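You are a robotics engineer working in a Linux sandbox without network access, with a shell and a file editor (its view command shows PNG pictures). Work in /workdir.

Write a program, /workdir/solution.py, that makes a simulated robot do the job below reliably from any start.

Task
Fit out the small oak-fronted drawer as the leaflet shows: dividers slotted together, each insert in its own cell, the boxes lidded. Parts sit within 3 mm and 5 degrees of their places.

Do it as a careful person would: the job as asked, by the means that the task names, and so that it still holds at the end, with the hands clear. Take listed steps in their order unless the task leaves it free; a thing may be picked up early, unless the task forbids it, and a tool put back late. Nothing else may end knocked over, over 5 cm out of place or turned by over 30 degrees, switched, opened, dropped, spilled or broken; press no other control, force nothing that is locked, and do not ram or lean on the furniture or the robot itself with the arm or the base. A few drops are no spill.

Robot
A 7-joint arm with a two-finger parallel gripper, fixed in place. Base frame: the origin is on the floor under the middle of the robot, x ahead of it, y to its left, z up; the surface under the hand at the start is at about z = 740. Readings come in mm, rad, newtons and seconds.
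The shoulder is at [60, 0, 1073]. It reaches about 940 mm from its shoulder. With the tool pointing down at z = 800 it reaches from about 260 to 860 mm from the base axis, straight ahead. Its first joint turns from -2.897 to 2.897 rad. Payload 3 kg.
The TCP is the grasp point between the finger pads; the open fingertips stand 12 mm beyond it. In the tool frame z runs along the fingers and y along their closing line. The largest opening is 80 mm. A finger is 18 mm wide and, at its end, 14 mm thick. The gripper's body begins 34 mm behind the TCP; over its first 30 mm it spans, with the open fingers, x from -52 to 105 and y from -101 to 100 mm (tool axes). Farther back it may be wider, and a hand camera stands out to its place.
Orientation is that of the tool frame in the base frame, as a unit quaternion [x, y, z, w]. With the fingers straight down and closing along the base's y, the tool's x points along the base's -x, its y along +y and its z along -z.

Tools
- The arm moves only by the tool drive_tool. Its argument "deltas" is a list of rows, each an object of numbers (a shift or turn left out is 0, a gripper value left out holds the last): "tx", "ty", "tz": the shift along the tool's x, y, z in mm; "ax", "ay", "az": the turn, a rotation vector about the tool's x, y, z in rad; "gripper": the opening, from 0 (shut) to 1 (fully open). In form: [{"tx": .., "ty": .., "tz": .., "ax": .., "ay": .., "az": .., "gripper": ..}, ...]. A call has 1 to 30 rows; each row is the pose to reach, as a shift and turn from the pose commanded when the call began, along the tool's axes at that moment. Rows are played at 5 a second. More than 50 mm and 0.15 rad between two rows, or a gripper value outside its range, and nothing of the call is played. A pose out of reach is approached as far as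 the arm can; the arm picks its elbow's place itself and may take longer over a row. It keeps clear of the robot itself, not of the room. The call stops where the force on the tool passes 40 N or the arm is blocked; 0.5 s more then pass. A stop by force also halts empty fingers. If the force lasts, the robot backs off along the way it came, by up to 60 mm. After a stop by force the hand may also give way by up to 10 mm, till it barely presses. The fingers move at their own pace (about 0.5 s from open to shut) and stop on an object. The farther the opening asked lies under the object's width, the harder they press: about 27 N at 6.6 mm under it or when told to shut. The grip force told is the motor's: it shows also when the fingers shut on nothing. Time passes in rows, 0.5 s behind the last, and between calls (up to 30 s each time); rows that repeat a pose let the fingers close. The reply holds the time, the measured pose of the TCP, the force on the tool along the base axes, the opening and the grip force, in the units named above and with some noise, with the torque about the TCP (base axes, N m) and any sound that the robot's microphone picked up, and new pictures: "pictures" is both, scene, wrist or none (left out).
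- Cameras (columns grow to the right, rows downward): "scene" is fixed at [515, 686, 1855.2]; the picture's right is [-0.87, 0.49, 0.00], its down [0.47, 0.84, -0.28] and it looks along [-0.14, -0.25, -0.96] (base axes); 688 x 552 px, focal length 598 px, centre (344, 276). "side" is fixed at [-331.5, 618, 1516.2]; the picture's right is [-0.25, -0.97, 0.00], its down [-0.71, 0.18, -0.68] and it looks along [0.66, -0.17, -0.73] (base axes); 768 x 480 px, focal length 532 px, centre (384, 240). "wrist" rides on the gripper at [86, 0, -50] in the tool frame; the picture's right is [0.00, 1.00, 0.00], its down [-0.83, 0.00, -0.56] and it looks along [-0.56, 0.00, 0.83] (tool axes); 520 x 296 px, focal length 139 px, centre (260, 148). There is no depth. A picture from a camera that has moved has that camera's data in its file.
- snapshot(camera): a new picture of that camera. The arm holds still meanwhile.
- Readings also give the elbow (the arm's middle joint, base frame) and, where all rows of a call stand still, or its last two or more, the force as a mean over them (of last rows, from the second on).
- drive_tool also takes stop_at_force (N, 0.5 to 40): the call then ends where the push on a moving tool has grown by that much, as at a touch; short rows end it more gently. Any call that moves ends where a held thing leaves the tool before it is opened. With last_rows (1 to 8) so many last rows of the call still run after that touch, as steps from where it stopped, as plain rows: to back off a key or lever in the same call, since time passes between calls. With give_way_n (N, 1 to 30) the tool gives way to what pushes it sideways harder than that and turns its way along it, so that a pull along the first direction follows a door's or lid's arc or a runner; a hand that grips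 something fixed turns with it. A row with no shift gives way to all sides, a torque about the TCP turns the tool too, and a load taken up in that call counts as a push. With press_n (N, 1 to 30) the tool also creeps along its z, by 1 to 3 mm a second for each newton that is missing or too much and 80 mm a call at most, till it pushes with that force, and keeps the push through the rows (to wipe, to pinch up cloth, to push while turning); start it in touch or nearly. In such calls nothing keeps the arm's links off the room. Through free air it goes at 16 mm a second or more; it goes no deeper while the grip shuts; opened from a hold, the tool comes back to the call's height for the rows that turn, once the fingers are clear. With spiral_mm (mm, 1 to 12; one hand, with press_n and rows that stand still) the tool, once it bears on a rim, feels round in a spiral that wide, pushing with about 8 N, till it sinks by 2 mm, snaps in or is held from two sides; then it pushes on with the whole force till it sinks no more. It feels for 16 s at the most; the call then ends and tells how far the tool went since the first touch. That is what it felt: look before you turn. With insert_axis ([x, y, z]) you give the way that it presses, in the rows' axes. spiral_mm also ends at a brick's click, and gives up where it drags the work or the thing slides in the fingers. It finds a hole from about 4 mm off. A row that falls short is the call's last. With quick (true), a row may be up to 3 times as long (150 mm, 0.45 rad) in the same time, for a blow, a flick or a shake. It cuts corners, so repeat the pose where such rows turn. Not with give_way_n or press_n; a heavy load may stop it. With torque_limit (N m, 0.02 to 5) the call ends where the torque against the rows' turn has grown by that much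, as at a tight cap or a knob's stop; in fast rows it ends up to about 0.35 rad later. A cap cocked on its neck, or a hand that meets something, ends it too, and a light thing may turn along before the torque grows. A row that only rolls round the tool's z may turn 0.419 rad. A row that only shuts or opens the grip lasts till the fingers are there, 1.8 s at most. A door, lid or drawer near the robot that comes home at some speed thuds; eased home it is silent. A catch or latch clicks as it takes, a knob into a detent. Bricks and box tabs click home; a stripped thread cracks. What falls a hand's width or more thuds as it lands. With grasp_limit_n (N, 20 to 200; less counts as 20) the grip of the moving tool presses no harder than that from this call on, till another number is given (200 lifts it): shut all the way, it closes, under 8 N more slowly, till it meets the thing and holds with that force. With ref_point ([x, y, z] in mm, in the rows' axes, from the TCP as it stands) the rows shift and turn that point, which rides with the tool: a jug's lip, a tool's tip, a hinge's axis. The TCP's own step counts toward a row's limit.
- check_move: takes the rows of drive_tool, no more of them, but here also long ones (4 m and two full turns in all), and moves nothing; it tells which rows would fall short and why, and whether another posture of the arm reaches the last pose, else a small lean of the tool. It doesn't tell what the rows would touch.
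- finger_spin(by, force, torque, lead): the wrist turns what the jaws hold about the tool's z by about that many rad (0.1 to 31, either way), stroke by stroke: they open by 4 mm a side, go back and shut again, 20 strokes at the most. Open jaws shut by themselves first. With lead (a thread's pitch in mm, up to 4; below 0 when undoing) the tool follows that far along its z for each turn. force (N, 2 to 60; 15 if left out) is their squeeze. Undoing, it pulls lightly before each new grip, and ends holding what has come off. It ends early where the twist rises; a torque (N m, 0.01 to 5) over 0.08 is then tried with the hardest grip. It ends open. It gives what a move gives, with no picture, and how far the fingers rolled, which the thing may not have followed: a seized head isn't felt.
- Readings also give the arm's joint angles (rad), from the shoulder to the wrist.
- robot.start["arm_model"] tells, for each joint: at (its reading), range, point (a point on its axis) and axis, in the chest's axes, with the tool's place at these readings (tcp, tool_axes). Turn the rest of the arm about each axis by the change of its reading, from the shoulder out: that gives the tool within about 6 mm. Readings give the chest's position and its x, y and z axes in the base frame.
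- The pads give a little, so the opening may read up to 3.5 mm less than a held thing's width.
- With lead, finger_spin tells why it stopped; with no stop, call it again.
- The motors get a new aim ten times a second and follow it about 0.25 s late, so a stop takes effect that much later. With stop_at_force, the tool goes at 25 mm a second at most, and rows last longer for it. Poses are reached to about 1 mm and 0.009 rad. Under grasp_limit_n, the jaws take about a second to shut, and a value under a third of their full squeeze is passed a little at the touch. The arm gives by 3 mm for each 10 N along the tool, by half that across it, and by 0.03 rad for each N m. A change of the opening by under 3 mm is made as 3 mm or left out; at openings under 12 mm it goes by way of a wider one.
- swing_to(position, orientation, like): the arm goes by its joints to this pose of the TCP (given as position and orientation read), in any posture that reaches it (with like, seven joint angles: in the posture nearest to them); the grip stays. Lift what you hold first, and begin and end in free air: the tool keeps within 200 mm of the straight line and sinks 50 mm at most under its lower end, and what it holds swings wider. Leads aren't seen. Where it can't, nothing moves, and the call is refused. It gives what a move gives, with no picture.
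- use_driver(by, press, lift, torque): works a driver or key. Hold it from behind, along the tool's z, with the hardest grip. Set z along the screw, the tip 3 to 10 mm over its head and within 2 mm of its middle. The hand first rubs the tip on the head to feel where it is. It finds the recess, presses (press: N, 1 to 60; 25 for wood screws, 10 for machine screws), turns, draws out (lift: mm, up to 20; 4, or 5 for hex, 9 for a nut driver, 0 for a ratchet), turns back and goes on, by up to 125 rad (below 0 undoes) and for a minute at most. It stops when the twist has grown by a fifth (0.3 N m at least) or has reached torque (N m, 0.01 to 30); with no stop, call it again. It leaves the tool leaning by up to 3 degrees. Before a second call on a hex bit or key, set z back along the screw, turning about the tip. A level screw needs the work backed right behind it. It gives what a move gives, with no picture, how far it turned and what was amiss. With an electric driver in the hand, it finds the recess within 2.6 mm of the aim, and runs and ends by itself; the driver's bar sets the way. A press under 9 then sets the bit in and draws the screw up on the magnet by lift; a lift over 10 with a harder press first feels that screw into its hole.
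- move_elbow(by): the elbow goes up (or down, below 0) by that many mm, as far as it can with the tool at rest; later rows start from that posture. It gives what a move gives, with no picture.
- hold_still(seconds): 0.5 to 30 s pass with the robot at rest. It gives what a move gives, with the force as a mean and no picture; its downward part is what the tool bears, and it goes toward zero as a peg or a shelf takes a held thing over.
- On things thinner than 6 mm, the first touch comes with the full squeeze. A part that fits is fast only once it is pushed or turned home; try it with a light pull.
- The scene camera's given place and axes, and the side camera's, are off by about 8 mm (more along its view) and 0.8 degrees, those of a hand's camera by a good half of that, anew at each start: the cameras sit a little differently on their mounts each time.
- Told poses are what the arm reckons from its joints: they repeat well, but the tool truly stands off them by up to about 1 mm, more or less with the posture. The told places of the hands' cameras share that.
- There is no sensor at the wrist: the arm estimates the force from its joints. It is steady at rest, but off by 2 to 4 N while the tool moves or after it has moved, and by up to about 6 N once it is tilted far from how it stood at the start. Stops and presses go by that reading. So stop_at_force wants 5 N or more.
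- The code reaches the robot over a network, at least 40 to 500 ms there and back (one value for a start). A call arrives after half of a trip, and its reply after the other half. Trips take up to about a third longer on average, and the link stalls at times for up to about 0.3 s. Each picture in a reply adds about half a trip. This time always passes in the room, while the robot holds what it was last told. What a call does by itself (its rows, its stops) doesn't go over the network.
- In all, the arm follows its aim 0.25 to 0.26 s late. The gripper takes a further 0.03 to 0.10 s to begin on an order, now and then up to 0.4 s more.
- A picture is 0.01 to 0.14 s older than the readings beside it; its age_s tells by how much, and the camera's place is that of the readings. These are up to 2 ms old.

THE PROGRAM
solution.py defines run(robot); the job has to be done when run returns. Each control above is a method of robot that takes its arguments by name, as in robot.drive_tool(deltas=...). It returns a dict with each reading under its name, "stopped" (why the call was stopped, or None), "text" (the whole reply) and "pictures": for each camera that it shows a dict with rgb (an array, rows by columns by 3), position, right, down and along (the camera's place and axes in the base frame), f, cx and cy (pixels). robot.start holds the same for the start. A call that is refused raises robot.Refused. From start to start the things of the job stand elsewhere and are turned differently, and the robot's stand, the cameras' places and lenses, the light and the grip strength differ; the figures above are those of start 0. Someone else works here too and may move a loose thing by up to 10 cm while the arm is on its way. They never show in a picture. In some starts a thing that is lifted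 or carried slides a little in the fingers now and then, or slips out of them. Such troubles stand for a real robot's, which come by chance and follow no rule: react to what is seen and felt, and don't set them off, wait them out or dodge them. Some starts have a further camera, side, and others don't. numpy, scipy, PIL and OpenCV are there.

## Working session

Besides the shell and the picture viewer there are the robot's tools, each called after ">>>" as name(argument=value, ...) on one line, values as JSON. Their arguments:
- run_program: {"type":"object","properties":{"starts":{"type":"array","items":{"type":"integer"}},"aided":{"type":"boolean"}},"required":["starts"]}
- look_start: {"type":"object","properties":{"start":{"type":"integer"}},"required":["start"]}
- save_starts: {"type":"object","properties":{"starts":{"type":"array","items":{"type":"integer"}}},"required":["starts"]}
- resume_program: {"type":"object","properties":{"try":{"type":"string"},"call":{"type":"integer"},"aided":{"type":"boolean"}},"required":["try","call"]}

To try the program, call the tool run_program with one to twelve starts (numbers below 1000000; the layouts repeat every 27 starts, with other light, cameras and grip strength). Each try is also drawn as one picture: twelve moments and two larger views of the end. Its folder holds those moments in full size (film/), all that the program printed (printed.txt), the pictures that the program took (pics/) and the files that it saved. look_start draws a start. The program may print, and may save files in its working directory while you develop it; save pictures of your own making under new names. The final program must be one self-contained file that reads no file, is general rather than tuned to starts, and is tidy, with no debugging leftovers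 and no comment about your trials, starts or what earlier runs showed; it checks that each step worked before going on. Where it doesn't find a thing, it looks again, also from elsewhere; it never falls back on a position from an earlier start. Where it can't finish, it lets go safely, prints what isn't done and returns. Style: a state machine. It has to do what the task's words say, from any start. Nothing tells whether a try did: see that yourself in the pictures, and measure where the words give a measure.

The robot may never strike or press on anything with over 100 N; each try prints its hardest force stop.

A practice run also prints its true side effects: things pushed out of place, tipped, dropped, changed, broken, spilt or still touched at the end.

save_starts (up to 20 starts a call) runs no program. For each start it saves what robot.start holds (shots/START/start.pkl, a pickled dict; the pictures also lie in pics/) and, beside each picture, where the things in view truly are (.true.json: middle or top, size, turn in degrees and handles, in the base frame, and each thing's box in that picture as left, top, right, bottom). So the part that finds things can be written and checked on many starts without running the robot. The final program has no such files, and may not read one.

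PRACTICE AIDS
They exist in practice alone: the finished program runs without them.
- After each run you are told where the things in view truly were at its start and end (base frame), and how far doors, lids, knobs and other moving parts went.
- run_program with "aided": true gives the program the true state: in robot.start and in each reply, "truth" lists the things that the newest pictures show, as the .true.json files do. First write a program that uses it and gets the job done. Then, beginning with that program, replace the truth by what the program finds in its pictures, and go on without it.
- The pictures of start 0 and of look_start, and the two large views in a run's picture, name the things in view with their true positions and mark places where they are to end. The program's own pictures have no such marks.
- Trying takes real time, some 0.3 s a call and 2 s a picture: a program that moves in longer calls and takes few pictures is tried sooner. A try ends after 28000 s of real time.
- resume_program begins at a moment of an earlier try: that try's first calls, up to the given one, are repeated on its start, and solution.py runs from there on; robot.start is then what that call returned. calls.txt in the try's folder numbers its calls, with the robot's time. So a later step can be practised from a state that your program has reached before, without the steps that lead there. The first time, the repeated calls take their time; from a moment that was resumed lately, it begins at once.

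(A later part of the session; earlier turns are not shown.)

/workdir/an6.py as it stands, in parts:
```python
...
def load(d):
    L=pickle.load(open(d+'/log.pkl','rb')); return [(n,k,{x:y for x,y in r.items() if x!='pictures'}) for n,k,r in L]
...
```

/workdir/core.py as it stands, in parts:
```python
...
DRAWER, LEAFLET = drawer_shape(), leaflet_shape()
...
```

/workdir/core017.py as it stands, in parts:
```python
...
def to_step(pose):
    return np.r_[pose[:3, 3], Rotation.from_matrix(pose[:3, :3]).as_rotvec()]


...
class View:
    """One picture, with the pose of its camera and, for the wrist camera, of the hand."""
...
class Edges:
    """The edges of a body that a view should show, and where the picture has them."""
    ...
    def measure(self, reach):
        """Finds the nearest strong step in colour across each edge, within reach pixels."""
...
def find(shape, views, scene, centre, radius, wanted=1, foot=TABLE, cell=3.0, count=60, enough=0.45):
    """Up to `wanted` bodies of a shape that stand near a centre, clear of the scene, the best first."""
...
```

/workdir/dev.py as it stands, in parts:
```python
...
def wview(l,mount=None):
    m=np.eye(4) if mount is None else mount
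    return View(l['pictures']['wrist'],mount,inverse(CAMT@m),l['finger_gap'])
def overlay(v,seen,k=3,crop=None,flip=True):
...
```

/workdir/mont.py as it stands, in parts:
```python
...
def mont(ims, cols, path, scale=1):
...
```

```bash
cd /workdir && sed -n 1,290p src/70_job.py
```

```text
# ---------------------------------------------------------------------- job

# Rounds of looks for loose parts: x and y in the drawer's frame, distance, and yaw against the bearing.
SURVEYS = (((0, 60, 330, 0), (-300, 0, 260, 0), (270, -70, 330, 0), (300, 200, 330, 0), (480, 20, 330, 0)),
           ((-300, -30, 260, 70), (0, -150, 330, 0), (60, 170, 330, 80), (350, 330, 330, -50)),
           ((450, -80, 330, 80), (280, 60, 330, 100), (-300, 200, 330, 0), (-480, 0, 330, 0)))
# How a part is set off its computed place, along and across, each time that it has caught on its way in.
NUDGES = ((0, 0), (0.7, 0), (0, 0.8), (0, -0.8), (1.5, 0), (-0.8, 0), (0.8, 0.9), (0.8, -0.9), (2.3, 0), (-1.6, 0))
TRIES = 10


class Stuck(Exception):
    """The job cannot go on."""


class Job:
    """A state machine: each state is a method that returns the next state."""

    def __init__(self, robot):
        self.arm = Arm(robot)
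        self.slots = leaflet_steps()
        self.fixed, self.loose = [], []  # the drawer and the leaflet; parts not yet in place
        self.slot = self.part = self.plan = None
        self.held = None  # the part's pose in the tool frame while it is in the fingers
        self.origin = None  # the poses of the part and the hand where it was taken
        self.bias = np.eye(4)  # from the arm's reckoning to what the camera shows at the drawer
        self.restarts = 0
        self.barred = []  # hand poses at which a grasp has failed
        self.catches, self.side = 0, 1  # how often the held part has caught, and which way to nudge it

    def run(self):
        state = self.find_drawer
        while state:
            dbg("STATE", state.__name__, self.arm.reply["t"], "call", len(getattr(self.arm.robot, "log", [0])) - 1)  #DEV
            try:
                state = state()
            except (Stuck, self.arm.robot.Refused) as trouble:
                print("Cannot go on:", trouble)
                state = {self.give_up: self.finish, self.finish: None}.get(state, self.give_up)
        left = [str(slot) for slot in self.slots if not slot.part]
        print("Not done: " + "; ".join(left) if left else "The drawer is fitted out.")

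    # ---- what is known

    @property
    def drawer(self):
        return self.fixed[0]

    @property
    def placed(self):
        return [slot.part for slot in self.slots if slot.part]

    @property
    def scene(self):
        return self.fixed + self.placed + self.loose

    def others(self, part):
        return [body for body in self.scene if body is not part]

    def missing(self, kind):
        return sum(slot.kind == kind for slot in self.slots) - sum(body.kind == kind for body in self.scene)

    def holding(self):
        width = self.plan.grip.width
        return max(width - 4, 1.2) < self.arm.gap < width + 2.5

    def seat_of(self, slot):
        """Where a slot's part is to stand: on its box, or midway between its cell's sides as they are."""
        seat = self.drawer.pose @ slot.pose
        if slot.kind == "lid":
            box = min((body for body in self.placed if body.kind == "box"), key=lambda b: gap_to(b.pose, seat))
            yaw = (heading(box.pose[:3, 0]) - heading(seat[:3, 0]) + 45) % 90 - 45
            return flat(*box.pose[:2, 3], seat[2, 3], heading(seat[:3, 0]) + yaw)
        for side in self.slots:
            if side.part and "divider" in side.kind and "divider" not in slot.kind:
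                across = place(inverse(side.pose), slot.pose[:3, 3])[1]
                if abs(across) < PITCH:
                    there = place(inverse(side.part.pose), seat[:3, 3] + (0, 0, DIVIDER_HEIGHT))[1]
                    seat = shift(*side.part.pose[:3, 1] * (1, 1, 0) * (np.copysign(across, there) - there) / 2) @ seat
        return seat

    def hand_over_seat(self, height, along=0.0, across=0.0):
        """The hand's pose that has the held part over its seat, its foot at a height over the drawer's walls."""
        seat = self.seat_of(self.slot) @ turn("z", self.plan.twist)
        over = shift(z=TABLE + WALL_TOP + height - seat[2, 3]) @ seat @ shift(along, across)
        return inverse(self.bias) @ over @ inverse(self.held)

    # ---- moving

    def travel(self, target, **options):
        """Goes up, across and down to a pose, around the leaflet. False if it did not get there."""
        arm, board = self.arm, hull_of(self.fixed[1:])
        load = corners(hand_boxes(80))
        if self.held is not None:
            load = np.vstack([load, place(self.held, corners(self.part.shape.boxes))])

        def raised(pose):
            return shift(z=max(CARRY_HEIGHT - place(pose, load)[:, 2].min(), 0)) @ pose

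        def drawn_in(pose, radius):
            out = (pose[:3, 3] - SHOULDER) * (1, 1, 0)
            return shift(*out * min(radius / np.linalg.norm(out) - 1, 0)) @ pose

        def room(route):
            poses = [pose for a, b in zip(route, route[1:]) for pose in between(a, b)]
            rooms = [clearance(pose, 80, board, 20.0) for pose in poses]
            if self.held is not None and len(board):
                rooms += [box_distance(place(inverse(pose @ self.held), board), self.part.shape.boxes).min()
                          for pose in poses]
            return min(rooms + [20 + 3 * reach_margin(pose) for pose in poses])

        start, end = raised(arm.pose), raised(target)
        routes = [[start, end]] + [[start, drawn_in(start, r), drawn_in(end, r), end] for r in (700, 600, 500, 400)]
        route = next((route for route in routes if room(route) >= 20), None) or max(routes, key=room)
        if room(route) < 20 or len(route) > 2: dbg("route", len(route), room(route))  #DEV
        return arm.move(*route, target, **options)

    def lower(self, height, force, step=5.0, pushes=4):
        """Goes straight down to a height, unless something bears the hand first. Returns what is left of the way."""
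        arm = self.arm
        for _ in range(pushes):
            way = arm.pose[2, 3] - height
            steps = np.linspace(0, -way, 2 + int(abs(way) / step))[1:]
            arrived = arm.play([shift(z=z) @ arm.pose for z in (*steps, -way)], stop_at_force=force)
            if not arrived: dbg("lower", arm.pose[2, 3] - height, arm.force, arm.stopped[:40])  #DEV
            if arrived or not 2.5 < arm.pose[2, 3] - height < way - 1.5:
                break
        return arm.pose[2, 3] - height

    def settle(self, target):
        """Repeats a pose until the held part's lower corners are truly over where that pose has them."""
        arm, points = self.arm, corners(self.part.shape.boxes)
        points = place(self.held, points[points[:, 2] < 0.1])
        for k in range(12):
            error = np.abs((place(arm.pose, points) - place(target, points)) @ self.drawer.pose[:3, :2]).max()
            if error < 0.35 + 0.04 * k or not arm.move(target):
                break
        dbg("settle", k, error)  #DEV

    def rise(self):
        """Takes the empty hand up out of the way, and opens it."""
        self.held = None
        self.arm.move(shift(z=45) @ self.arm.pose, step=15)
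        self.arm.move(shift(z=30) @ self.arm.pose, opening=80, pictures="wrist")

    def let_go(self):
        self.arm.grip(max(self.arm.gap + 9, 14))
        self.rise()

    # ---- looking

    def look_at(self, point, distance, yaws=(0, 40, -40, 90), tilts=(-25, -12, 0, 12, 30)):
        """A wrist view of a point of the base frame, from a clear pose. None if there is no such pose."""
        points = hull_of(self.scene)
        for hand in look_poses(point, distance, yaws, tilts):
            if clearance(hand, 80, points) >= 25 and self.travel(hand, opening=80, pictures="wrist"):
                return self.arm.view()
        return None

    def follow_drawer(self, view):
        """Keeps up with the drawer and all that is in it, should it have been pushed."""
        drawer, before = self.drawer, self.drawer.pose
        score = refine(drawer, [view], self.scene, spread(3, 0, 0, 1), (6, 4, 2.5, 1.5), loose=False)
        if score < 0.4:
            found = find(DRAWER, [view], [], before[:3, 3], 130, cell=4, count=6, enough=score + 0.1)
            drawer.pose = found[0].pose if found else drawer.pose if score > 0.25 else before
        move, drawer.pose = drawer.pose @ inverse(before), before
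        points = place(before, corners(DRAWER.boxes))
        if np.abs(place(move, points) - points).max() > 3:
            dbg("DRAWER MOVED", score, to_step(inverse(before) @ move @ before) * MRAD)  #DEV
            for body in [drawer, *self.placed]:
                body.pose = move @ body.pose

    def sight(self, view, free=()):
        """Corrects a view's pose on the drawer. The bodies in `free` are fitted along, each with its spread."""
        self.follow_drawer(view)
        reckoned = view.pose
        freedoms = [Freedom([view], spread(1.2, 1.2, 0.25, 0.25))] + [Freedom([body], sigma) for body, sigma in free]
        seen = fit([view], [self.drawer] + [body for body, _ in free], freedoms, self.scene)
        self.bias = view.pose @ inverse(reckoned)
        dbg("sight", support(seen), freedoms[0].step * freedoms[0].sigma * MRAD)  #DEV
        show("sight", view, seen)  #DEV
        return view

    def look_in_hand(self, view, pitches=(-0.05, 0, 0.05)):
        """Measures how the part sits in the fingers. Returns how far it has turned about its y axis, in rad."""
        part, hand, tcp = self.part, view.pose @ view.hand_in_camera, inverse(self.held)
        pivot = flat(*tcp[:3, 3], heading(tcp[:3, 1]) - 90)
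        twirl = 0.03 if self.plan.grip.yaw_step < part.shape.period < 180 else 0.005

        def attempt(x, z, pitch, sigma, reaches):
            part.pose = hand @ self.held @ pivot @ from_step(np.r_[x, 0, z, 0, pitch, 0]) @ inverse(pivot)
            seen = fit([view], [part], [Freedom([part], sigma, pivot)], reaches=reaches)
            return support(seen), part.pose

        steady = attempt(0, 0, 0, (0.5, 0.5, 0.5, 0.003, 0.003, twirl), (3, 2, 1.5, 1.5))
        slid = max((attempt(*start, (2, 0.5, 2, 0.01, 0.03, 2 * twirl), (4, 2.5, 1.5, 1.5))
                    for start in itertools.product((-2, 2), (0, -3, -6), pitches)), key=lambda pair: pair[0])
        dbg("in hand", *[x for s, p in (steady, slid) for x in (s, to_step(inverse(hand @ self.held @ pivot) @ p @ pivot) * MRAD)], "SLID" * int(slid[0] > steady[0] + 0.08))  #DEV
        part.pose = (slid if slid[0] > steady[0] + 0.08 else steady)[1]
        show("hand", view, [Edges(view, part, []).measure(1.5)])  #DEV
        change = inverse(hand @ self.held) @ part.pose
        self.held = self.held @ change
        return to_step(change)[4]

    def sits(self, slot, part, views):
        """Whether views show a part in its seat rather than caught above or beside it. Sets its pose and score."""
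        seat, scene = self.seat_of(slot), self.scene

        def attempt(height, sigma):
            part.pose = shift(z=height) @ seat
            return support(fit(views, [part], [Freedom([part], sigma)], scene)), part.pose

        home = attempt(0, spread(0.6, 0, 0, 1))
        other = max((attempt(height, spread(2, 4, 3, 3)) for height in (0, 6, 14, 25, 40)), key=lambda pair: pair[0])
        points = corners(part.shape.boxes)
        off = np.abs(place(other[1], points) - place(seat, points))[:, 2].max()
        seated = other[0] < max(home[0] + 0.12, 0.4) or off < 4
        part.score, part.pose = home if seated else other
        dbg("sits", slot, len(views), seated, home[0], to_step(inverse(seat) @ home[1])[[0, 1, 5]] * [1, 1, 1e3], other[0], off, to_step(inverse(seat) @ other[1]) * MRAD, "col", colour_match(part, views, scene))  #DEV
        show("sits", views[-1], [Edges(views[-1], part, scene).measure(1.5)])  #DEV
        return seated

    def gather(self, views, enough):
        """Adds the missing parts that views show well enough to the loose ones."""
        middle = place(self.drawer.pose, (50, 50, 0))
        for kind, shape in SHAPES.items():
            if self.missing(kind):
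                foot, cell = (TABLE + 6, 2.5) if "divider" in kind else (TABLE, 3.0)
                self.loose += find(shape, views, self.scene, middle, 600, self.missing(kind), foot, cell, enough=enough)

    # ---- states

    def find_drawer(self):
        """Finds the drawer in any picture, then makes sure of it from above."""
        arm = self.arm
        for bearing in (None, 0, 60, -60, 110):
            if bearing is not None:
                self.travel(hand_pose(place(turn("z", bearing), (450, 0, TABLE + 320)), bearing), pictures="both")
            found = [body for camera in list(arm.reply["pictures"])
                     for body in find(DRAWER, [arm.view(camera)], [], (300, 0), 900, cell=6, count=6, enough=0.3)]
            if found:
                centre = max(found, key=lambda body: body.score).pose[:3, 3]
                view = self.look_at(centre, 400)
                self.fixed = find(DRAWER, [view], [], centre, 120, cell=4, count=6, enough=0.5) if view else []
            if self.fixed:
                return self.find_leaflet
        raise Stuck("the drawer was not found")

    def find_leaflet(self):
        """Finds the leaflet's board, which the hand has to keep clear of."""
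        behind, views = place(self.drawer.pose, (0, 200, 0)), [self.arm.view()]
        for yaw in (0, 50, -50, None):
            self.fixed[1:] = find(LEAFLET, views, self.fixed[:1], behind, 220, cell=5)
            if self.fixed[1:] or yaw is None:
                break
            views += filter(None, [self.look_at(behind, 450, [yaw])])
        dbg("fixed", len(views), [(b.kind, round(b.score, 2), to_step(b.pose)[[0, 1, 5]]) for b in self.fixed])  #DEV
        return self.calibrate

    def calibrate(self):
        """Finds how the wrist camera sits on its mount, from views of the drawer from all round."""
        arm = self.arm
        views = [self.look_at(place(self.drawer.pose, (x, 0, 35)), 190, (yaw, yaw + 20, yaw - 20), (-12, 0, 12))
                 for x, yaw in ((60, -70), (-90, 10), (90, 10), (-60, 90), (0, 165))]
        views = [view for view in views if view]
        if len(views) < 3:
            raise Stuck("the drawer cannot be seen from enough sides")
        for reaches, slack in (((8, 6, 4, 3), []), ((4, 2.5, 1.5, 1.5), views)):
            mount = Freedom(views, spread(4, 4, 0.6, 0.6))
            seen = fit(views, [self.drawer], [mount, Freedom([self.drawer], ON_TABLE)]
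                       + [Freedom([view], CAMERA_SLACK) for view in slack], reaches=reaches)
            arm.mount = arm.mount @ from_step(mount.step * mount.sigma)
        dbg("mount", len(views), to_step(arm.mount) * MRAD, [round(support([e]), 2) for e in seen], to_step(self.drawer.pose) * MRAD)  #DEV
        if min(support([edges]) for edges in seen) > 0.4:
            return self.survey
        self.restarts, self.fixed, arm.mount = self.restarts + 1, [], np.eye(4)
        if self.restarts == 3:
            raise Stuck("the drawer does not look as expected")
        return self.find_drawer

    def survey(self):
        """Finds all parts that are not in place, looking from more places while any is missing."""
        self.loose, views = [], []
        for looks in SURVEYS:
            for x, y, distance, yaw in looks:
                point = place(self.drawer.pose, (x, y, 0))
                views += filter(None, [self.look_at(point, distance, (yaw, yaw + 40, yaw - 40))])
            if not views:
                continue
```

```bash
cd /workdir && sed -n 290,560p src/70_job.py
```

```text
                continue
            self.follow_drawer(views[0])
            behind = place(self.drawer.pose, (0, 200, 0))
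            self.fixed[1:] = find(LEAFLET, views, self.fixed[:1], behind, 220, cell=5) or self.fixed[1:]
            self.gather(views, 0.55)
            self.gather(views, 0.22)
            dbg("survey", len(views), [(b.kind[:2], round(b.score, 2), *b.pose[:2, 3].round()) for b in self.loose])  #DEV
            for body in [body for body in self.loose if body.score <= 0.55]:
                close = list(filter(None, [self.look_at(body.pose[:3, 3], 210)]))
                views += close
                if close and (score := refine(body, close, self.scene)) < 0.35:
                    self.loose.remove(body)
                dbg("doubt", body.kind, body.score, close and score)  #DEV
            if not any(self.missing(kind) for kind in SHAPES):
                break
        return self.choose

    def choose(self):
        """Takes up the leaflet's next step, with the part that is easiest to get."""
        self.slot = next((slot for slot in self.slots if not slot.part), None)
        if not self.slot:
            return self.inspect
        self.slot.tries += 1
        if self.slot.tries > TRIES:
            raise Stuck(f"the {self.slot} was not found, reached or got in, in {TRIES} tries")
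        self.arm.raise_elbow()
        self.plan = plan_step(self.slot.kind, self.seat_of(self.slot), self.loose, self.scene, self.barred)
        if not self.plan:
            return self.survey
        self.part = self.plan.part
        dbg("plan", self.slot, self.part.pose[:3, 3], self.plan[3:], "tilt", 180 - lean(self.plan.take), "WALL" * (self.plan.grip.aside != 0), "margin", reach_margin(self.part.pose @ self.plan.take))  #DEV
        return self.approach

    def approach(self):
        """Goes above the part and looks at it and its neighbours again, as they may have been moved."""
        part = self.part
        if not self.travel(shift(z=75) @ part.pose @ self.plan.take, opening=80, pictures="wrist"):
            self.barred.append(part.pose @ self.plan.take)
            return self.survey
        view, scene, moved = self.arm.view(), self.scene, False
        for body in sorted(self.loose, key=lambda body: gap_to(body.pose, part.pose)):
            before = body.pose
            in_sight = view.sees(place(before, body.shape.edges[:, :3]), scene).mean()
            if body is not part and (gap_to(before, part.pose) > 220 or in_sight < 0.3):
                continue
            score = refine(body, [view], scene, spread(3, 0, 0, 3), (6, 4, 2.5, 1.5), loose=False)
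            if body is part or score < 0.5: dbg("approach", body.kind, body is part, score, in_sight, to_step(inverse(before) @ body.pose) * MRAD)  #DEV
            if score < (0.55 if body is part else 0.3):
                show("moved", view, [Edges(view, body, scene).measure(2)])  #DEV
                found = find(body.shape, [view], self.others(body), before[:3, 3], 130, foot=before[2, 3],
                             enough=max(score + 0.1, 0.4))
                dbg("refind", [(b.score, to_step(inverse(before) @ b.pose)) for b in found])  #DEV
                if found or score < 0.3:
                    body.pose = found[0].pose if found else before
                if body is part and not found and score < 0.3:
                    return self.survey
            moved |= gap_to(before, body.pose) > 6 or np.linalg.norm(to_step(inverse(before) @ body.pose)[3:]) > 0.15
        return self.choose if moved else self.grasp

    def grasp(self):
        """Lowers the open fingers round the part, makes sure that it is there, and takes it."""
        arm, part, plan = self.arm, self.part, self.plan
        hand = part.pose @ plan.take
        if not arm.move(shift(z=70) @ hand, opening=plan.opening) or self.lower(hand[2, 3], 10, step=10) > 3:
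            self.barred.append(hand)
            return self.back_off
        for look in range(4):
            view = arm.view()
            score = refine(part, [view], self.scene, spread(2, 0.7, 0, 2), (6, 4, 2.5, 1.5), loose=False)
            error = to_step(inverse(view.pose @ view.hand_in_camera) @ part.pose @ plan.take)
            show("grasp", view, [Edges(view, part, self.scene).measure(1.5)])  #DEV
            dbg("grasp", score, error * MRAD)  #DEV
            if score < 0.15 or np.abs(error[:3]).max() > (12 if look < 3 else 3):
                self.barred.append(hand)
                return self.back_off
            if np.abs(error[:3]).max() < 1.5 or look == 3:
                break
            arm.move(arm.pose @ shift(*error[:3]), stop_at_force=10, pictures="wrist")
        # Closing fingers centre the part, and square it unless it is round where they meet it.
        error *= (1, 0, 1, 1, 1, 1) if plan.grip.yaw_step < 90 else (1, 0, 1, 0, 1, 0)
        held = from_step(error) @ turn("x", plan.grip.roll) @ inverse(plan.take)
        arm.grip(0)
        dbg("gap", arm.gap, arm.force, arm.reply["grip_force"])  #DEV
        if not self.holding():
            self.barred.append(hand)
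            arm.grip(max(plan.opening, arm.gap + 9))
            return self.back_off
        self.held, self.origin, self.bias, self.catches = held, (part.pose, arm.pose), np.eye(4), 0
        return self.carry

    def back_off(self):
        """Rises from a grasp that has failed, to look at everything anew."""
        self.rise()
        return self.survey

    def carry(self):
        """Lifts the part and brings it over its place."""
        arm, plan = self.arm, self.plan
        if plan.spot is None:
            target = self.hand_over_seat(32)
        else:
            target = shift(z=40) @ plan.spot @ turn("z", plan.twist) @ inverse(self.held)
        arrived = arm.move(shift(z=24) @ arm.pose, step=8) and self.travel(target, step=30, pictures="wrist")
        if not self.holding():
            return self.recover
        if not arrived:
            return self.put_back
        return self.align if plan.spot is None else self.set_aside

    def set_aside(self):
        """Stands the part on the free spot below it."""
        arm = self.arm
        self.look_in_hand(arm.view())
        hand = self.plan.spot @ turn("z", self.plan.twist) @ inverse(self.held)
        arm.move(shift(z=35) @ hand)
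        left = self.lower(hand[2, 3] - 2, 6)
        if not self.holding():
            return self.recover
        if left > 8:
            return self.put_back
        self.let_go()
        self.part.pose = self.plan.spot @ turn("z", self.plan.twist)
        return self.choose

    def put_back(self):
        """Returns the part to where it was taken, to try another grasp."""
        self.part.pose, hand = self.origin
        self.barred.append(hand)
        self.travel(shift(z=40) @ hand, step=30)
        if not self.holding():
            return self.recover
        self.lower(hand[2, 3] - 1, 8)
        self.let_go()
        return self.choose

    def recover(self):
        """Goes to look for a part that has slipped out of the fingers."""
        lost_at = (self.arm.pose @ self.held)[:3, 3]
        dbg("SLIP", self.part.kind, lost_at - self.origin[0][:3, 3], lost_at - self.seat_of(self.slot)[:3, 3])  #DEV
        self.part.pose = self.origin[0]
        self.rise()
        if np.linalg.norm((lost_at - self.seat_of(self.slot)[:3, 3])[:2]) < 30:
            return self.check
        return self.choose if np.linalg.norm((lost_at - self.part.pose[:3, 3])[:2]) < 60 else self.survey

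    def align(self):
        """Measures the part in the hand and the drawer in the same picture, and lines them up."""
        arm = self.arm
        free = [(body, np.r_[0.4, 0.4, 0.1, 0.008, 0, 0.003]) for body in self.placed if "divider" in body.kind]
        if self.slot.kind == "lid":
            free += [(body, spread(0.6, 0, 0, 1)) for body in self.placed if body.kind == "box"]
        along, across = NUDGES[self.catches]
        for _ in range(5):
            if not self.holding():
                return self.recover
            view = arm.view()
            self.look_in_hand(view)
            self.sight(view, free)
            target = self.hand_over_seat(5, self.side * along, across)
            dbg("align", self.catches, to_step(inverse(arm.pose) @ target) * MRAD)  #DEV
            if gap_to(target, arm.pose) < 3:
                self.settle(target)
                return self.insert
            above = shift(z=max(arm.pose[2, 3] - target[2, 3], 0)) @ target
            if gap_to(above, arm.pose) > 12:
                self.travel(self.hand_over_seat(32), step=30, pictures="wrist")
            else:
                arm.move(above, target, step=15, stop_at_force=12, pictures="wrist")
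        return self.put_back

    def insert(self):
        """Lowers the part to its seat by touch. If it catches on the way, it is lifted and lined up again."""
        arm, top, kind = self.arm, self.arm.pose, self.slot.kind
        seat = self.hand_over_seat(self.slot.pose[2, 3] - WALL_TOP)
        drop = least_drop(self.bias @ seat, self.plan.grip, hull_of(self.others(self.part)))
        drop = self.plan.grip.drop if drop is None else drop
        caught, pivoted = False, 0.0
        if "divider" in kind:
            # One end that hangs on a wall takes little force, but turns the divider in the fingers.
            caught = self.lower(top[2, 3] - 22, 6, step=2.5, pushes=1) > 2.5
            pivoted = self.look_in_hand(arm.view(), np.arange(-0.3, 0.31, 0.075)) if self.holding() else 0.0
            caught |= abs(pivoted) > 0.07
        if not caught:
            press = 0 if drop else 2
            left = self.lower(seat[2, 3] + drop - press, 6) - press
            caught = left > (3.5 if kind == "lid" else 8)
            dbg("insert", left, "drop", drop, arm.force, arm.gap)  #DEV
        if not self.holding():
            return self.recover
        if not caught:
            self.let_go()
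            return self.check
        dbg("CAUGHT", kind, self.catches, top[2, 3] - arm.pose[2, 3], pivoted)  #DEV
        self.catches += 1
        if self.catches == 1 and abs(pivoted) > 0.03:
            self.side = np.sign(pivoted)
        arm.move(shift(z=20) @ top, step=10, pictures="wrist")
        if self.catches == len(NUDGES):
            return self.put_back
        return self.level if "divider" in kind else self.align

    def level(self):
        """Levels a divider in the fingers, by pressing it on the drawer's walls beside its grooves."""
        arm = self.arm
        if self.holding():
            self.look_in_hand(arm.view(), np.arange(-0.3, 0.31, 0.075))
        hand = self.hand_over_seat(0, across=14)
        upright = frame(hand[:3, 3], (inverse(self.bias) @ self.seat_of(self.slot) @ turn("z", self.plan.twist)
                                      @ self.plan.take)[:3, :3])
        arm.move(shift(z=15) @ hand)
        self.lower(hand[2, 3], 6)
        arm.move(upright, step=5, stop_at_force=20)
        self.lower(hand[2, 3] - 10, 18, step=2.5, pushes=1)
        dbg("level", arm.pose[2, 3] - hand[2, 3], arm.force, to_step(inverse(hand) @ upright) * MRAD)  #DEV
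        pose = self.bias @ arm.pose @ self.held
        middle = place(pose, (*inverse(self.held)[:2, 3], DIVIDER_HEIGHT))
        resting = flat(*middle[:2], TABLE + WALL_TOP, heading(pose[:3, 0])) @ shift(*-inverse(self.held)[:2, 3])
        self.held = inverse(self.bias @ arm.pose) @ resting
        arm.move(shift(z=20) @ arm.pose, step=10, pictures="wrist")
        return self.align

    def check(self):
        """Makes sure in a picture, or in two, that the part sits in its place."""
        part, slot = self.part, self.slot
        part.pose = self.seat_of(slot)
        views = [self.sight(self.arm.view())]
        seated = self.sits(slot, part, views)
        if not seated or part.score < 0.4:
            views += map(self.sight, filter(None, [self.look_at(part.pose[:3, 3], 200, (60, -40, 0), (0, -12, 12))]))
            seated = self.sits(slot, part, views)
        if part.score < 0.25:
            return self.survey
        if seated:
            self.loose.remove(part)
            slot.part = part
            print(f"Placed the {slot}.")
        return self.choose

    def inspect(self):
        """Looks over the finished drawer, and takes up again what is out of its place."""
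        views = [self.look_at(place(self.drawer.pose, (x, 0, 60)), 200, yaws, (0, -12, 12))
                 for x, yaws in ((-50, (-40, 0)), (50, (60, 0)))]
        views = [self.sight(view) for view in views if view]
        for slot in self.slots:
            if views and "divider" not in slot.kind and slot.kind != "box":
                if not self.sits(slot, slot.part, views) or slot.part.score < 0.15:
                    self.loose.append(slot.part)
                    slot.part = None
        return self.choose if self.loose else self.finish

    def give_up(self):
        """Sets down what is in the fingers."""
        if self.held is not None:
            self.put_back()
        return self.finish

    def finish(self):
        """Leaves the hand clear of everything."""
        self.arm.move(shift(z=max(TABLE + 230 - self.arm.pose[2, 3], 0)) @ self.arm.pose)
        return None


def run(robot):
    Job(robot).run()
```

```bash
cd /workdir && cat devlog.py devrun.py dev.py replay.py ovm.py an13.py; ls; ls runs
```

```text
import numpy as np, cv2, os
np.set_printoptions(precision=2,suppress=True,linewidth=200,legacy='1.25')
MRAD=np.array([1,1,1,1e3,1e3,1e3]); N=[0]; ON=[False]
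def dbg(*a):
    if ON[0]:
        with open('dbg.txt','a') as f: print(*[round(float(x),2) if isinstance(x,(float,np.floating)) else x for x in a],file=f)
def show(tag,v,seen,k=2):
    if not ON[0]: return
    im=cv2.resize(v.rgb[...,::-1].copy(),None,fx=k,fy=k,interpolation=cv2.INTER_CUBIC)
    for e in seen:
        if e.view is not v or not len(e.points): continue
        for a,m,c in zip(e.pixels(e.points),e.misses(),e.contrast):
            cv2.circle(im,tuple(np.clip((a+.5)*k-.5,-9,9999).round().astype(int).tolist()),1,(255,128,0) if c<.04 else (0,255,0) if abs(m)<.6 else (0,0,255),-1)
    N[0]+=1; cv2.imwrite(f'ov{N[0]:03d}_{tag}.jpg',im[::-1,::-1]); dbg('  pic',N[0])
import pickle, time, traceback, devlog, core
class Rec:
    def __init__(s,r): s.r=r; s.start=r.start; s.Refused=r.Refused; s.log=[('start',{},dict(r.start))]
    def __getattr__(s,n):
        def f(**k):
            out=getattr(s.r,n)(**k); s.log.append((n,k,dict(out)))
            if out.get('stopped') and 'as much as was asked' not in out['stopped'] or 'out of reach' in out.get('text','') or 'sound' in out.get('text',''): devlog.dbg('!! call',len(s.log)-1,out['stopped'],[l for l in out['text'].split('\n') if 'reach' in l or 'sound' in l],out['position'],out['finger_gap'])
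            return out
        return f
def run(robot,cls=None):
    devlog.ON[0]=True; r=Rec(robot); t=time.process_time(); core.REC=r
    core.print=lambda *a: (devlog.dbg('PRINT',*a), None if a[0].startswith('Placed') else print(*[str(x)[:90] for x in a]))
    try: job=(cls or core.Job)(r); job.run()
    except Exception: print(traceback.format_exc()[-900:])
    finally:
        pickle.dump(r.log,open('log.pkl','wb')); print('cpu',round(time.process_time()-t),'calls',len(r.log))
import pickle, numpy as np, cv2
from core import *
from mont import mont
np.set_printoptions(precision=2,suppress=True,linewidth=200)
CAMT=frame([86.2,0,-51],Rotation.from_rotvec([-0.468,-0.468,1.520]).as_matrix())
def toolpose(l): return frame(l['position'],Rotation.from_quat(l['orientation']).as_matrix())
def wview(l,mount=None):
    m=np.eye(4) if mount is None else mount
    return View(l['pictures']['wrist'],mount,inverse(CAMT@m),l['finger_gap'])
def overlay(v,seen,k=3,crop=None,flip=True):
    im=cv2.resize(v.rgb[...,::-1].copy(),None,fx=k,fy=k,interpolation=cv2.INTER_CUBIC); allp=[]
    for e in seen:
        if e.view is not v or not len(e.points): continue
        uv=e.pixels(e.points); allp.append(uv)
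        for a,m,c in zip(uv,e.misses(),e.contrast):
            col=(255,128,0) if c<.04 else (0,255,0) if abs(m)<.5 else (0,0,255)
            cv2.circle(im,tuple(((a+.5)*k-.5).round().astype(int)),1,col,-1)
    if crop:
        c=np.vstack(allp) if allp else np.array([[260,148.]]); c=(c.min(0)+c.max(0))/2
        c=np.clip((c*k).astype(int),crop,np.array(im.shape[1::-1])-crop); im=im[c[1]-crop:c[1]+crop,c[0]-crop:c[0]+crop]
    return im[::-1,::-1] if flip else im
def kind_of(n):
    for k in SHAPES:
        if n.endswith(k): return k
def true_bodies(T):
    out=[]
    for t in T:
        k=kind_of(t['name'])
        if k: out.append(Body(SHAPES[k],flat(*t['centre'][:2],746 if 'divider' in k else 740,t['yaw'])))
    return out
def true_drawer(B):
    d=[b for b in B if 'divider' in b.kind]; c=np.mean([b.pose[:3,3] for b in d],0); y=heading(d[0].pose[:3,0])%180
    if y>170:y-=180
    return Body(DRAWER,flat(c[0],c[1],740,y-90)@shift(305,9))
"""replay a logged run with the code that made it, dumping the state at every sight()"""
import sys, pickle, importlib, copy, numpy as np
core=importlib.import_module(sys.argv[1])
class Refused(Exception): pass
class Fake:
    Refused=Refused; log=[0]
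    def __init__(s,L): s.L=L; s.i=0; s.start=L[0][2]
    def __getattr__(s,n):
        def f(**k):
            s.i+=1
            if s.i>=len(s.L): raise KeyboardInterrupt
            assert s.L[s.i][0]==n,(s.i,n,s.L[s.i][0]); return s.L[s.i][2]
        return f
for d in sys.argv[2:]:
    L=pickle.load(open(d+'/log.pkl','rb')); r=Fake(L); out=[]
    class J(core.Job):
        def sight(s,free=()):
            v=core.Job.sight(s,free)
            out.append(dict(call=r.i,pic=s.arm.reply['pictures']['wrist'],pose=v.pose,mount=s.arm.mount,hic=v.hand_in_camera,gap=v.gap,held=s.held,slot=str(s.slot),
                 scene=[(b.kind,b.pose.copy(),b is s.part, b in s.placed) for b in s.scene],tool=s.arm.pose))
            return v
        def survey(s):
            if len(out)>60: raise KeyboardInterrupt
            return core.Job.survey(s)
    core.print=lambda *a:None
    try: J(r).run()
    except (KeyboardInterrupt,ValueError,AssertionError) as e: pass
    pickle.dump(out,open(d+'/sights.pkl','wb')); print(d,r.i,len(L),len(out),flush=True)
import sys,glob,cv2,numpy as np
from mont import mont
d=sys.argv[1]; x0,x1=map(int,sys.argv[2].split(':')); k=float(sys.argv[3]); cols=int(sys.argv[4])
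ims=[]
for n in sys.argv[5:]:
    f=glob.glob(f'runs/{d}/ov{int(n):03d}_*')[0]; im=cv2.imread(f)[:,x0:x1].copy(); cv2.putText(im,f.split('/')[-1][2:-4],(2,14),0,.5,(255,255,255),1); ims.append(im)
mont(ims,cols,'v/a.png',k)
from dev import *
import re,geo
def mount_of(d):
    l=[x for x in open(d+'/dbg.txt') if x.startswith('mount')][-1]; a=re.findall(r'\[([^\]]*)\]',l)
    return from_step(np.array(a[0].split(),float)/MRAD), from_step(np.array(a[2].split(),float)/MRAD)
if __name__=='__main__':
    d='runs/017_start30'; L=pickle.load(open(d+'/log.pkl','rb')); m,Dp=mount_of(d)
    v=wview(L[53][2],m); B=[b for b in true_bodies(geo.truth(3)) if b.kind=='short divider']
    B.sort(key=lambda b:gap_to(b.pose,v.pose)); ims=[]
    for b in B[1:]:
        print(refine(b,[v],B,spread(2,.3,0,1),loose=False))
        eye=place(inverse(b.pose),v.pose[:3,3]); sx,sy=np.sign(eye[:2]); print(eye)
        X,Z=np.meshgrid(np.arange(20,110,.0625),np.arange(46,-6,-.0625))
        P=place(b.pose,np.stack([sx*X,0*X+3*sy,Z],-1)); px=v.project(P)[0].astype(np.float32)
        im=cv2.remap(v.rgb[...,::-1].copy(),px[...,0],px[...,1],cv2.INTER_CUBIC); im=np.clip(im*1.5,0,255).astype(np.uint8)
        for x in (29.35,36.65,90,95,99.5): cv2.line(im,(int((x-20)*16),0),(int((x-20)*16),900),(255,255,0),1)
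        for z in (0,5,20,35,40): cv2.line(im,(0,int((46-z)*16)),(1500,int((46-z)*16)),(255,255,0),1)
        ims.append(im)
    cv2.imwrite('v/a.png',ims[0])
__pycache__
an1.py
an10.py
an11.py
an12.py
an13.py
an14.py
an15.py
an2.py
an3.py
an4.py
an5.py
an6.py
an7.py
an8.py
an9.py
build.sh
core.py
core015.py
core017.py
d0.pkl
d1.pkl
dev.py
devlog.py
devrun.py
exp.py
fit0.py
fit1.py
geo.py
m0.pkl
mont.py
old_job.txt
ovm.py
p0.pkl
pics
r1.txt
r2.txt
replay.py
runs
shots
solution.py
src
start0
state.pkl
t1.py
t10.py
t11.py
t12.py
t13.py
t14.py
t2.py
t3.py
t4.py
t5.py
t6.py
t7.py
t8.py
t9.py
v
xlib.py
003_start16
004_start0
005_start0
006_start0
007_start0
007_start1
007_start10
007_start14
007_start3
007_start5
007_start8
008_start0
009_start0
010_start0
011_start0
012_start0
013_start0
014_start1
015_start11
015_start12
015_start14
015_start17
015_start2
015_start4
015_start5
015_start6
015_start7
015_start9
016_start9
017_start27
017_start30
017_start35
017_start37
017_start40
017_start42
017_start43
017_start48
017_start50
017_start53
```

```bash
cd /workdir && cat geo.py mont.py an15.py; ls runs/017_start30 | head -30; ls runs/017_start30/film; cat runs/017_start37/dbg.txt; cat runs/017_start37/printed.txt
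```

```text
import numpy as np, pickle, json, cv2
def load(s):
    return pickle.load(open(f'/workdir/shots/{s}/start.pkl','rb'))
def ray(p,u,v):
    d=np.array(p['along'])+(u-p['cx'])/p['f']*np.array(p['right'])+(v-p['cy'])/p['f']*np.array(p['down'])
    return np.array(p['position']),d/np.linalg.norm(d)
def hit(p,u,v,z):
    o,d=ray(p,u,v); return o+d*(z-o[2])/d[2]
def tri(obs):
    A=np.zeros((3,3));b=np.zeros(3)
    for p,u,v in obs:
        o,d=ray(p,u,v);M=np.eye(3)-np.outer(d,d);A+=M;b+=M@o
    return np.linalg.solve(A,b)
def proj(p,X):
    X=np.asarray(X,float)-p['position']
    z=X@p['along']
    return np.stack([p['cx']+p['f']*(X@p['right'])/z,p['cy']+p['f']*(X@p['down'])/z],-1)
def truth(s):
    T={}
    for c in ['scene','side','wrist']:
        try:
            for t in json.load(open(f'/workdir/shots/{s}/pics/000_{c}.true.json'))['things']:
                T[(t['name'],tuple(t['centre']))]=t
        except FileNotFoundError: pass
    return list(T.values())
import sys, cv2, numpy as np
def mont(ims, cols, path, scale=1):
    h=max(i.shape[0] for i in ims); w=max(i.shape[1] for i in ims)
    rows=(len(ims)+cols-1)//cols
    M=np.zeros((rows*h,cols*w,3),np.uint8)
    for k,i in enumerate(ims):
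        M[k//cols*h:k//cols*h+i.shape[0],k%cols*w:k%cols*w+i.shape[1]]=i
    if scale!=1: M=cv2.resize(M,None,fx=scale,fy=scale,interpolation=cv2.INTER_AREA if scale<1 else cv2.INTER_CUBIC)
    cv2.imwrite(path,M)
# fit the dimensions of edge groups against logged views of parts that still stand on the table
from an13 import *
import sys
def collect(runs,kind,maxd=260):
    out=[]
    for s in runs:
        d=f'runs/017_start{s}'; L=pickle.load(open(d+'/log.pkl','rb')); m,Dp=mount_of(d); B=true_bodies(geo.truth(s%27)); D=Body(DRAWER,Dp)
        txt=open(d+'/dbg.txt').read().split('\n'); ev=[]; call=0; cur=None
        for l in txt:
            if l.startswith('STATE'): call=int(l.split()[-1])
            if l.startswith('plan'): cur=np.array(re.findall(r'\[([^\]]*)\]',l)[0].split(),float)
            if l.startswith('gap'): ev.append((call,cur))
        gone={}
        for call,p in ev:
            b=min(B,key=lambda b:np.linalg.norm(b.pose[:3,3]-p))
            if np.linalg.norm(b.pose[:3,3]-p)<10 and b not in gone: gone[b]=next(i for i in range(call+1,len(L)) if L[i][1].get('deltas',[{}])[0].get('gripper',1)==0)
        per={}
        for i in range(3,len(L)):
            r=L[i][2]
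            if 'wrist' not in r['pictures']: continue
            r=dict(r); r.setdefault('finger_gap',L[i-1][2].get('finger_gap',80))
            sc=[D]+[b for b in B if gone.get(b,1e9)>i]; v=None
            for b in sc[1:]:
                if b.kind==kind and np.linalg.norm(np.array(r['pictures']['wrist']['position'])-b.pose[:3,3])<maxd and r['finger_gap']>20 and not 56<r['finger_gap']<59:
                    v=v or wview(r,m)
                    if v.sees(place(b.pose,b.shape.edges[:,:3]),sc).mean()>.3: per.setdefault(b,[]).append((v,sc))
        for b,vs in per.items():
            vs=sorted(vs,key=lambda t:gap_to(t[0].pose,b.pose))[:8]
            if len(vs)>2: out.append((b,vs))
    return out
def solve(data,shape,groups,iters=5):
    """groups: name -> (mask, outward direction per point)"""
    tot={g:np.zeros(2) for g in groups}; E0=shape.edges
    key={tuple(np.round(p,4)):k for k,p in enumerate(E0[:,:3])}
    for it in range(iters):
        key={tuple(p):k for k,p in enumerate(shape.edges[:,:3])}
        H=np.eye(2*len(groups))*.5; rhs=np.zeros(len(H)); st={g:[0,0] for g in groups}
        for b,vs in data:
            rows=[];w=[];y=[]
            for j,(v,sc) in enumerate(vs):
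                told=v.pose; fit([v],[b],[Freedom([v],spread(1.5,.3,.1,.3))],sc,(3,2,1.5)) if it else None
                e=Edges(v,b,sc).measure(2.5 if it<2 else 1.5); idx=np.array([key[tuple(p)] for p in e.points],int); S=e.slopes(b.pose); A=np.zeros((len(idx),len(H)+6*len(vs)))
                for k,(g,(mask,out)) in enumerate(groups.items()):
                    A[:,2*k]=(S[:,:3]*out[idx]).sum(1)*mask[idx]; A[:,2*k+1]=S[:,2]*mask[idx]
                    st[g][0]+=(e.weights(1.2)*mask[idx]).sum(); st[g][1]+=(e.density*mask[idx]).sum()
                A[:,len(H)+6*j:len(H)+6*j+6]=S*spread(1.5,.3,.1,1); rows.append(A); w.append(e.weights(1.0)*4); y.append(e.misses()); v.pose=told
            A=np.vstack(rows); w=np.concatenate(w); y=np.concatenate(y); N=A.T@(A*w[:,None]); r=A.T@(w*y); n=len(H)
            K=np.linalg.solve(N[n:,n:]+np.eye(len(N)-n),np.c_[N[n:,:n],r[n:]]); H+=N[:n,:n]-N[:n,n:]@K[:,:-1]; rhs+=r[:n]-N[:n,n:]@K[:,-1]
        if it==0: continue
        x=np.linalg.solve(H,rhs).reshape(-1,2)
        for (g,(mask,out)),d in zip(groups.items(),x):
            tot[g]+=d; shape.edges[:,:3]+=mask[:,None]*(out*d[0]+np.array([0,0,d[1]]))
    sd=np.sqrt(np.diag(np.linalg.inv(H))).reshape(-1,2)
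    for g,s in zip(groups,sd): print('  ',g,'dr,dz',tot[g],'sd',s,'support',round(st[g][0]/(st[g][1]+1e-9),2),round(st[g][1]))
def auto_groups(shape):
    E=shape.edges; G={}; P=E[:,:3]; vert=np.abs(E[:,5])>.9
    r=np.abs(P[:,:2]).max(1); rr=np.hypot(*P[:,:2].T); straight=(np.abs(E[:,3:5]).max(1)>.99999)
    out=np.where((np.abs(E[:,3])>.5)[:,None],[0,1,0],[1,0,0])*np.sign(P); rad=P*[1,1,0]/(rr[:,None]+1e-9)
    for z in np.unique(P[~vert,2]):
        lev=~vert&(P[:,2]==z)
        for h in np.unique(r[lev&straight].round(2)):
            m=lev&straight&(r.round(2)==h)
            if m.sum()>12: G[f'sq{h} z{z}']=(m*1.,out); lev=lev&~m
        for h in np.unique(rr[lev].round(2)):
            m=lev&(rr.round(2)==h)
            if m.sum()>12: G[f'ci{h} z{z}']=(m*1.,rad)
    if vert.any(): G['vert']=(vert*1.,np.sign(P)*[1,1,0])
    return G
if __name__=='__main__':
    for kind in sys.argv[1:]:
        sh=SHAPES[kind]
        if kind=='lid': sh.square(24.5,0); sh.circle((0,0,28),8); sh.boxes[-1,:4]*=.6
        data=collect((27,30,40,42,50,53,48),kind)
        for b,vs in data: refine(b,[v for v,_ in vs],vs[0][1],spread(3,0,0,3))
        print(kind,len(data),sum(len(v) for _,v in data)); solve(data,sh,auto_groups(sh),7)
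calls.txt
dbg.txt
film
film.png
log.pkl
ov001_grasp.jpg
ov002_hand.jpg
ov003_sight.jpg
ov004_hand.jpg
ov005_sight.jpg
ov006_hand.jpg
ov007_sight.jpg
ov008_sits.jpg
ov009_grasp.jpg
ov010_grasp.jpg
ov011_hand.jpg
ov012_sight.jpg
ov013_hand.jpg
ov014_sight.jpg
ov015_hand.jpg
ov016_sight.jpg
ov017_sits.jpg
ov018_grasp.jpg
ov019_grasp.jpg
ov020_hand.jpg
ov021_sight.jpg
ov022_hand.jpg
ov023_sight.jpg
ov024_hand.jpg
ov025_hand.jpg
00_0s.png
01_41s.png
02_117s.png
03_166s.png
04_260s.png
05_360s.png
06_551s.png
07_762s.png
08_944s.png
09_1107s.png
10_1384s.png
11_1606s.png
STATE find_drawer 0.0 call 0
PRINT Cannot go on: the drawer was not found
STATE give_up 62.0 call 10
STATE finish 62.0 call 10
PRINT Not done: long divider at (0, -33); long divider at (0, 33); short divider at (66, 0); short divider at (0, 0); short divider at (-66, 0); box at (33, -66); box at (99, 0); box at (-33, 0); lid at (33, -66); lid at (99, 0); lid at (-33, 0); stand at (-99, -66); block at (-33, 66); block at (33, 66); cup at (-99, 66); cup at (99, 66)
Cannot go on: the drawer was not found
Not done: long divider at (0, -33); long divider at (0, 33); short divider at (66, 0); sho
cpu 21 calls 12
```

View /workdir/start0/pics/000_scene.png

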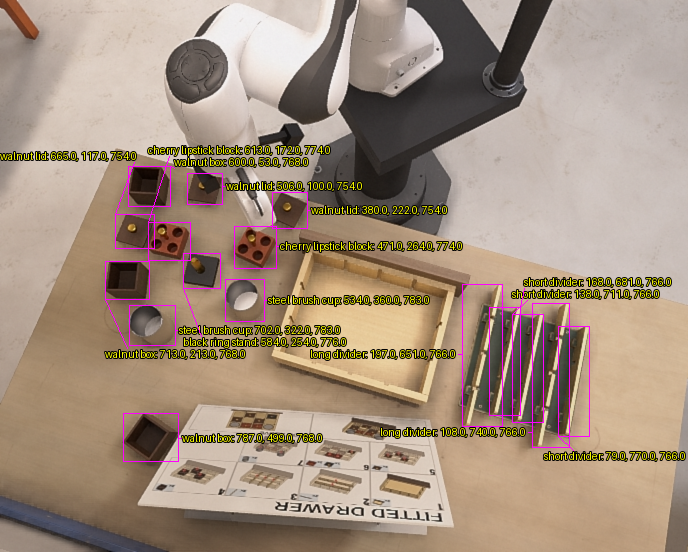

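```bash
cd /workdir && cat > t20.py <<'E'
from dev import *
L=pickle.load(open('runs/017_start37/log.pkl','rb'))
ims=[]
for i,(n,k,r) in enumerate(L):
    print(i,n,r.get('position'),r.get('stopped'),list(r['pictures']))
    for c,p in r['pictures'].items():
        v=View(p) if c!='wrist' else wview(r)
        f=find(DRAWER,[v],[],(300,0),900,cell=6,count=6,enough=0.1)
        print('   ',c,[(round(b.score,2),to_step(b.pose)[[0,1,5]]) for b in f])
        seen=[Edges(v,b,[]).measure(1.5) for b in f]
        im=overlay(v,seen,k=1,flip=False); im=cv2.resize(im,(480,int(480*im.shape[0]/im.shape[1]))); cv2.putText(im,f'{i}{c}',(2,14),0,.5,(255,255,255),1); ims.append(im)
mont(ims[:12],4,'v/a.png',.9)
E
rm -f v/a.png; python3 t20.py
```

```text
0 start [166.7, -370.6, 1064.7] None ['scene', 'wrist', 'side']
    scene [(0.71, array([608.65, -97.17,  -1.57]))]
    wrist [(0.21, array([356.6 ,  27.  ,   1.17]))]
    side [(0.78, array([615.16, -98.84,  -1.57]))]
1 drive_tool [608.6, -97.6, 1053.4] None ['wrist']
    wrist [(0.32, array([ 606.11, -105.08,    1.56]))]
2 drive_tool [450.4, -0.0, 1060.7] None ['scene', 'wrist']
    scene [(0.6, array([608.61, -97.44,  -1.57]))]
    wrist [(0.57, array([ 615.36, -103.  ,   -1.57]))]
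3 drive_tool [603.1, -95.8, 1053.4] None ['wrist']
    wrist [(0.33, array([ 613.27, -103.61,   -1.58]))]
4 drive_tool [226.3, 391.5, 1059.8] None ['scene', 'wrist']
    scene [(0.72, array([609.  , -97.77,  -1.57]))]
    wrist [(0.23, array([477.99, 396.03,   3.14]))]
5 drive_tool [602.6, -98.2, 1051.5] None ['wrist']
    wrist [(0.35, array([ 613.14, -103.38,   -1.58]))]
6 drive_tool [225.5, -389.8, 1060.0] None ['scene', 'wrist']
    scene [(0.71, array([608.86, -97.63,  -1.57]))]
    wrist [(0.32, array([ 609.63, -110.18,    1.56]))]
7 drive_tool [603.9, -98.1, 1053.0] None ['wrist']
    wrist [(0.31, array([ 606.36, -104.78,    1.56]))]
8 drive_tool [-156.8, 419.5, 1061.4] None ['scene', 'wrist']
    scene [(0.71, array([608.76, -97.72,  -1.57]))]
    wrist [(0.15, array([138.86, 635.48,  -1.57]))]
9 drive_tool [604.2, -96.1, 1049.0] None ['wrist']
    wrist [(0.43, array([ 613.44, -101.08,   -1.58]))]
10 drive_tool [603.5, -100.2, 1054.6] None ['wrist']
    wrist [(0.46, array([612.76, -98.84,  -1.58]))]
11 drive_tool [603.5, -100.2, 1054.6] None []
```

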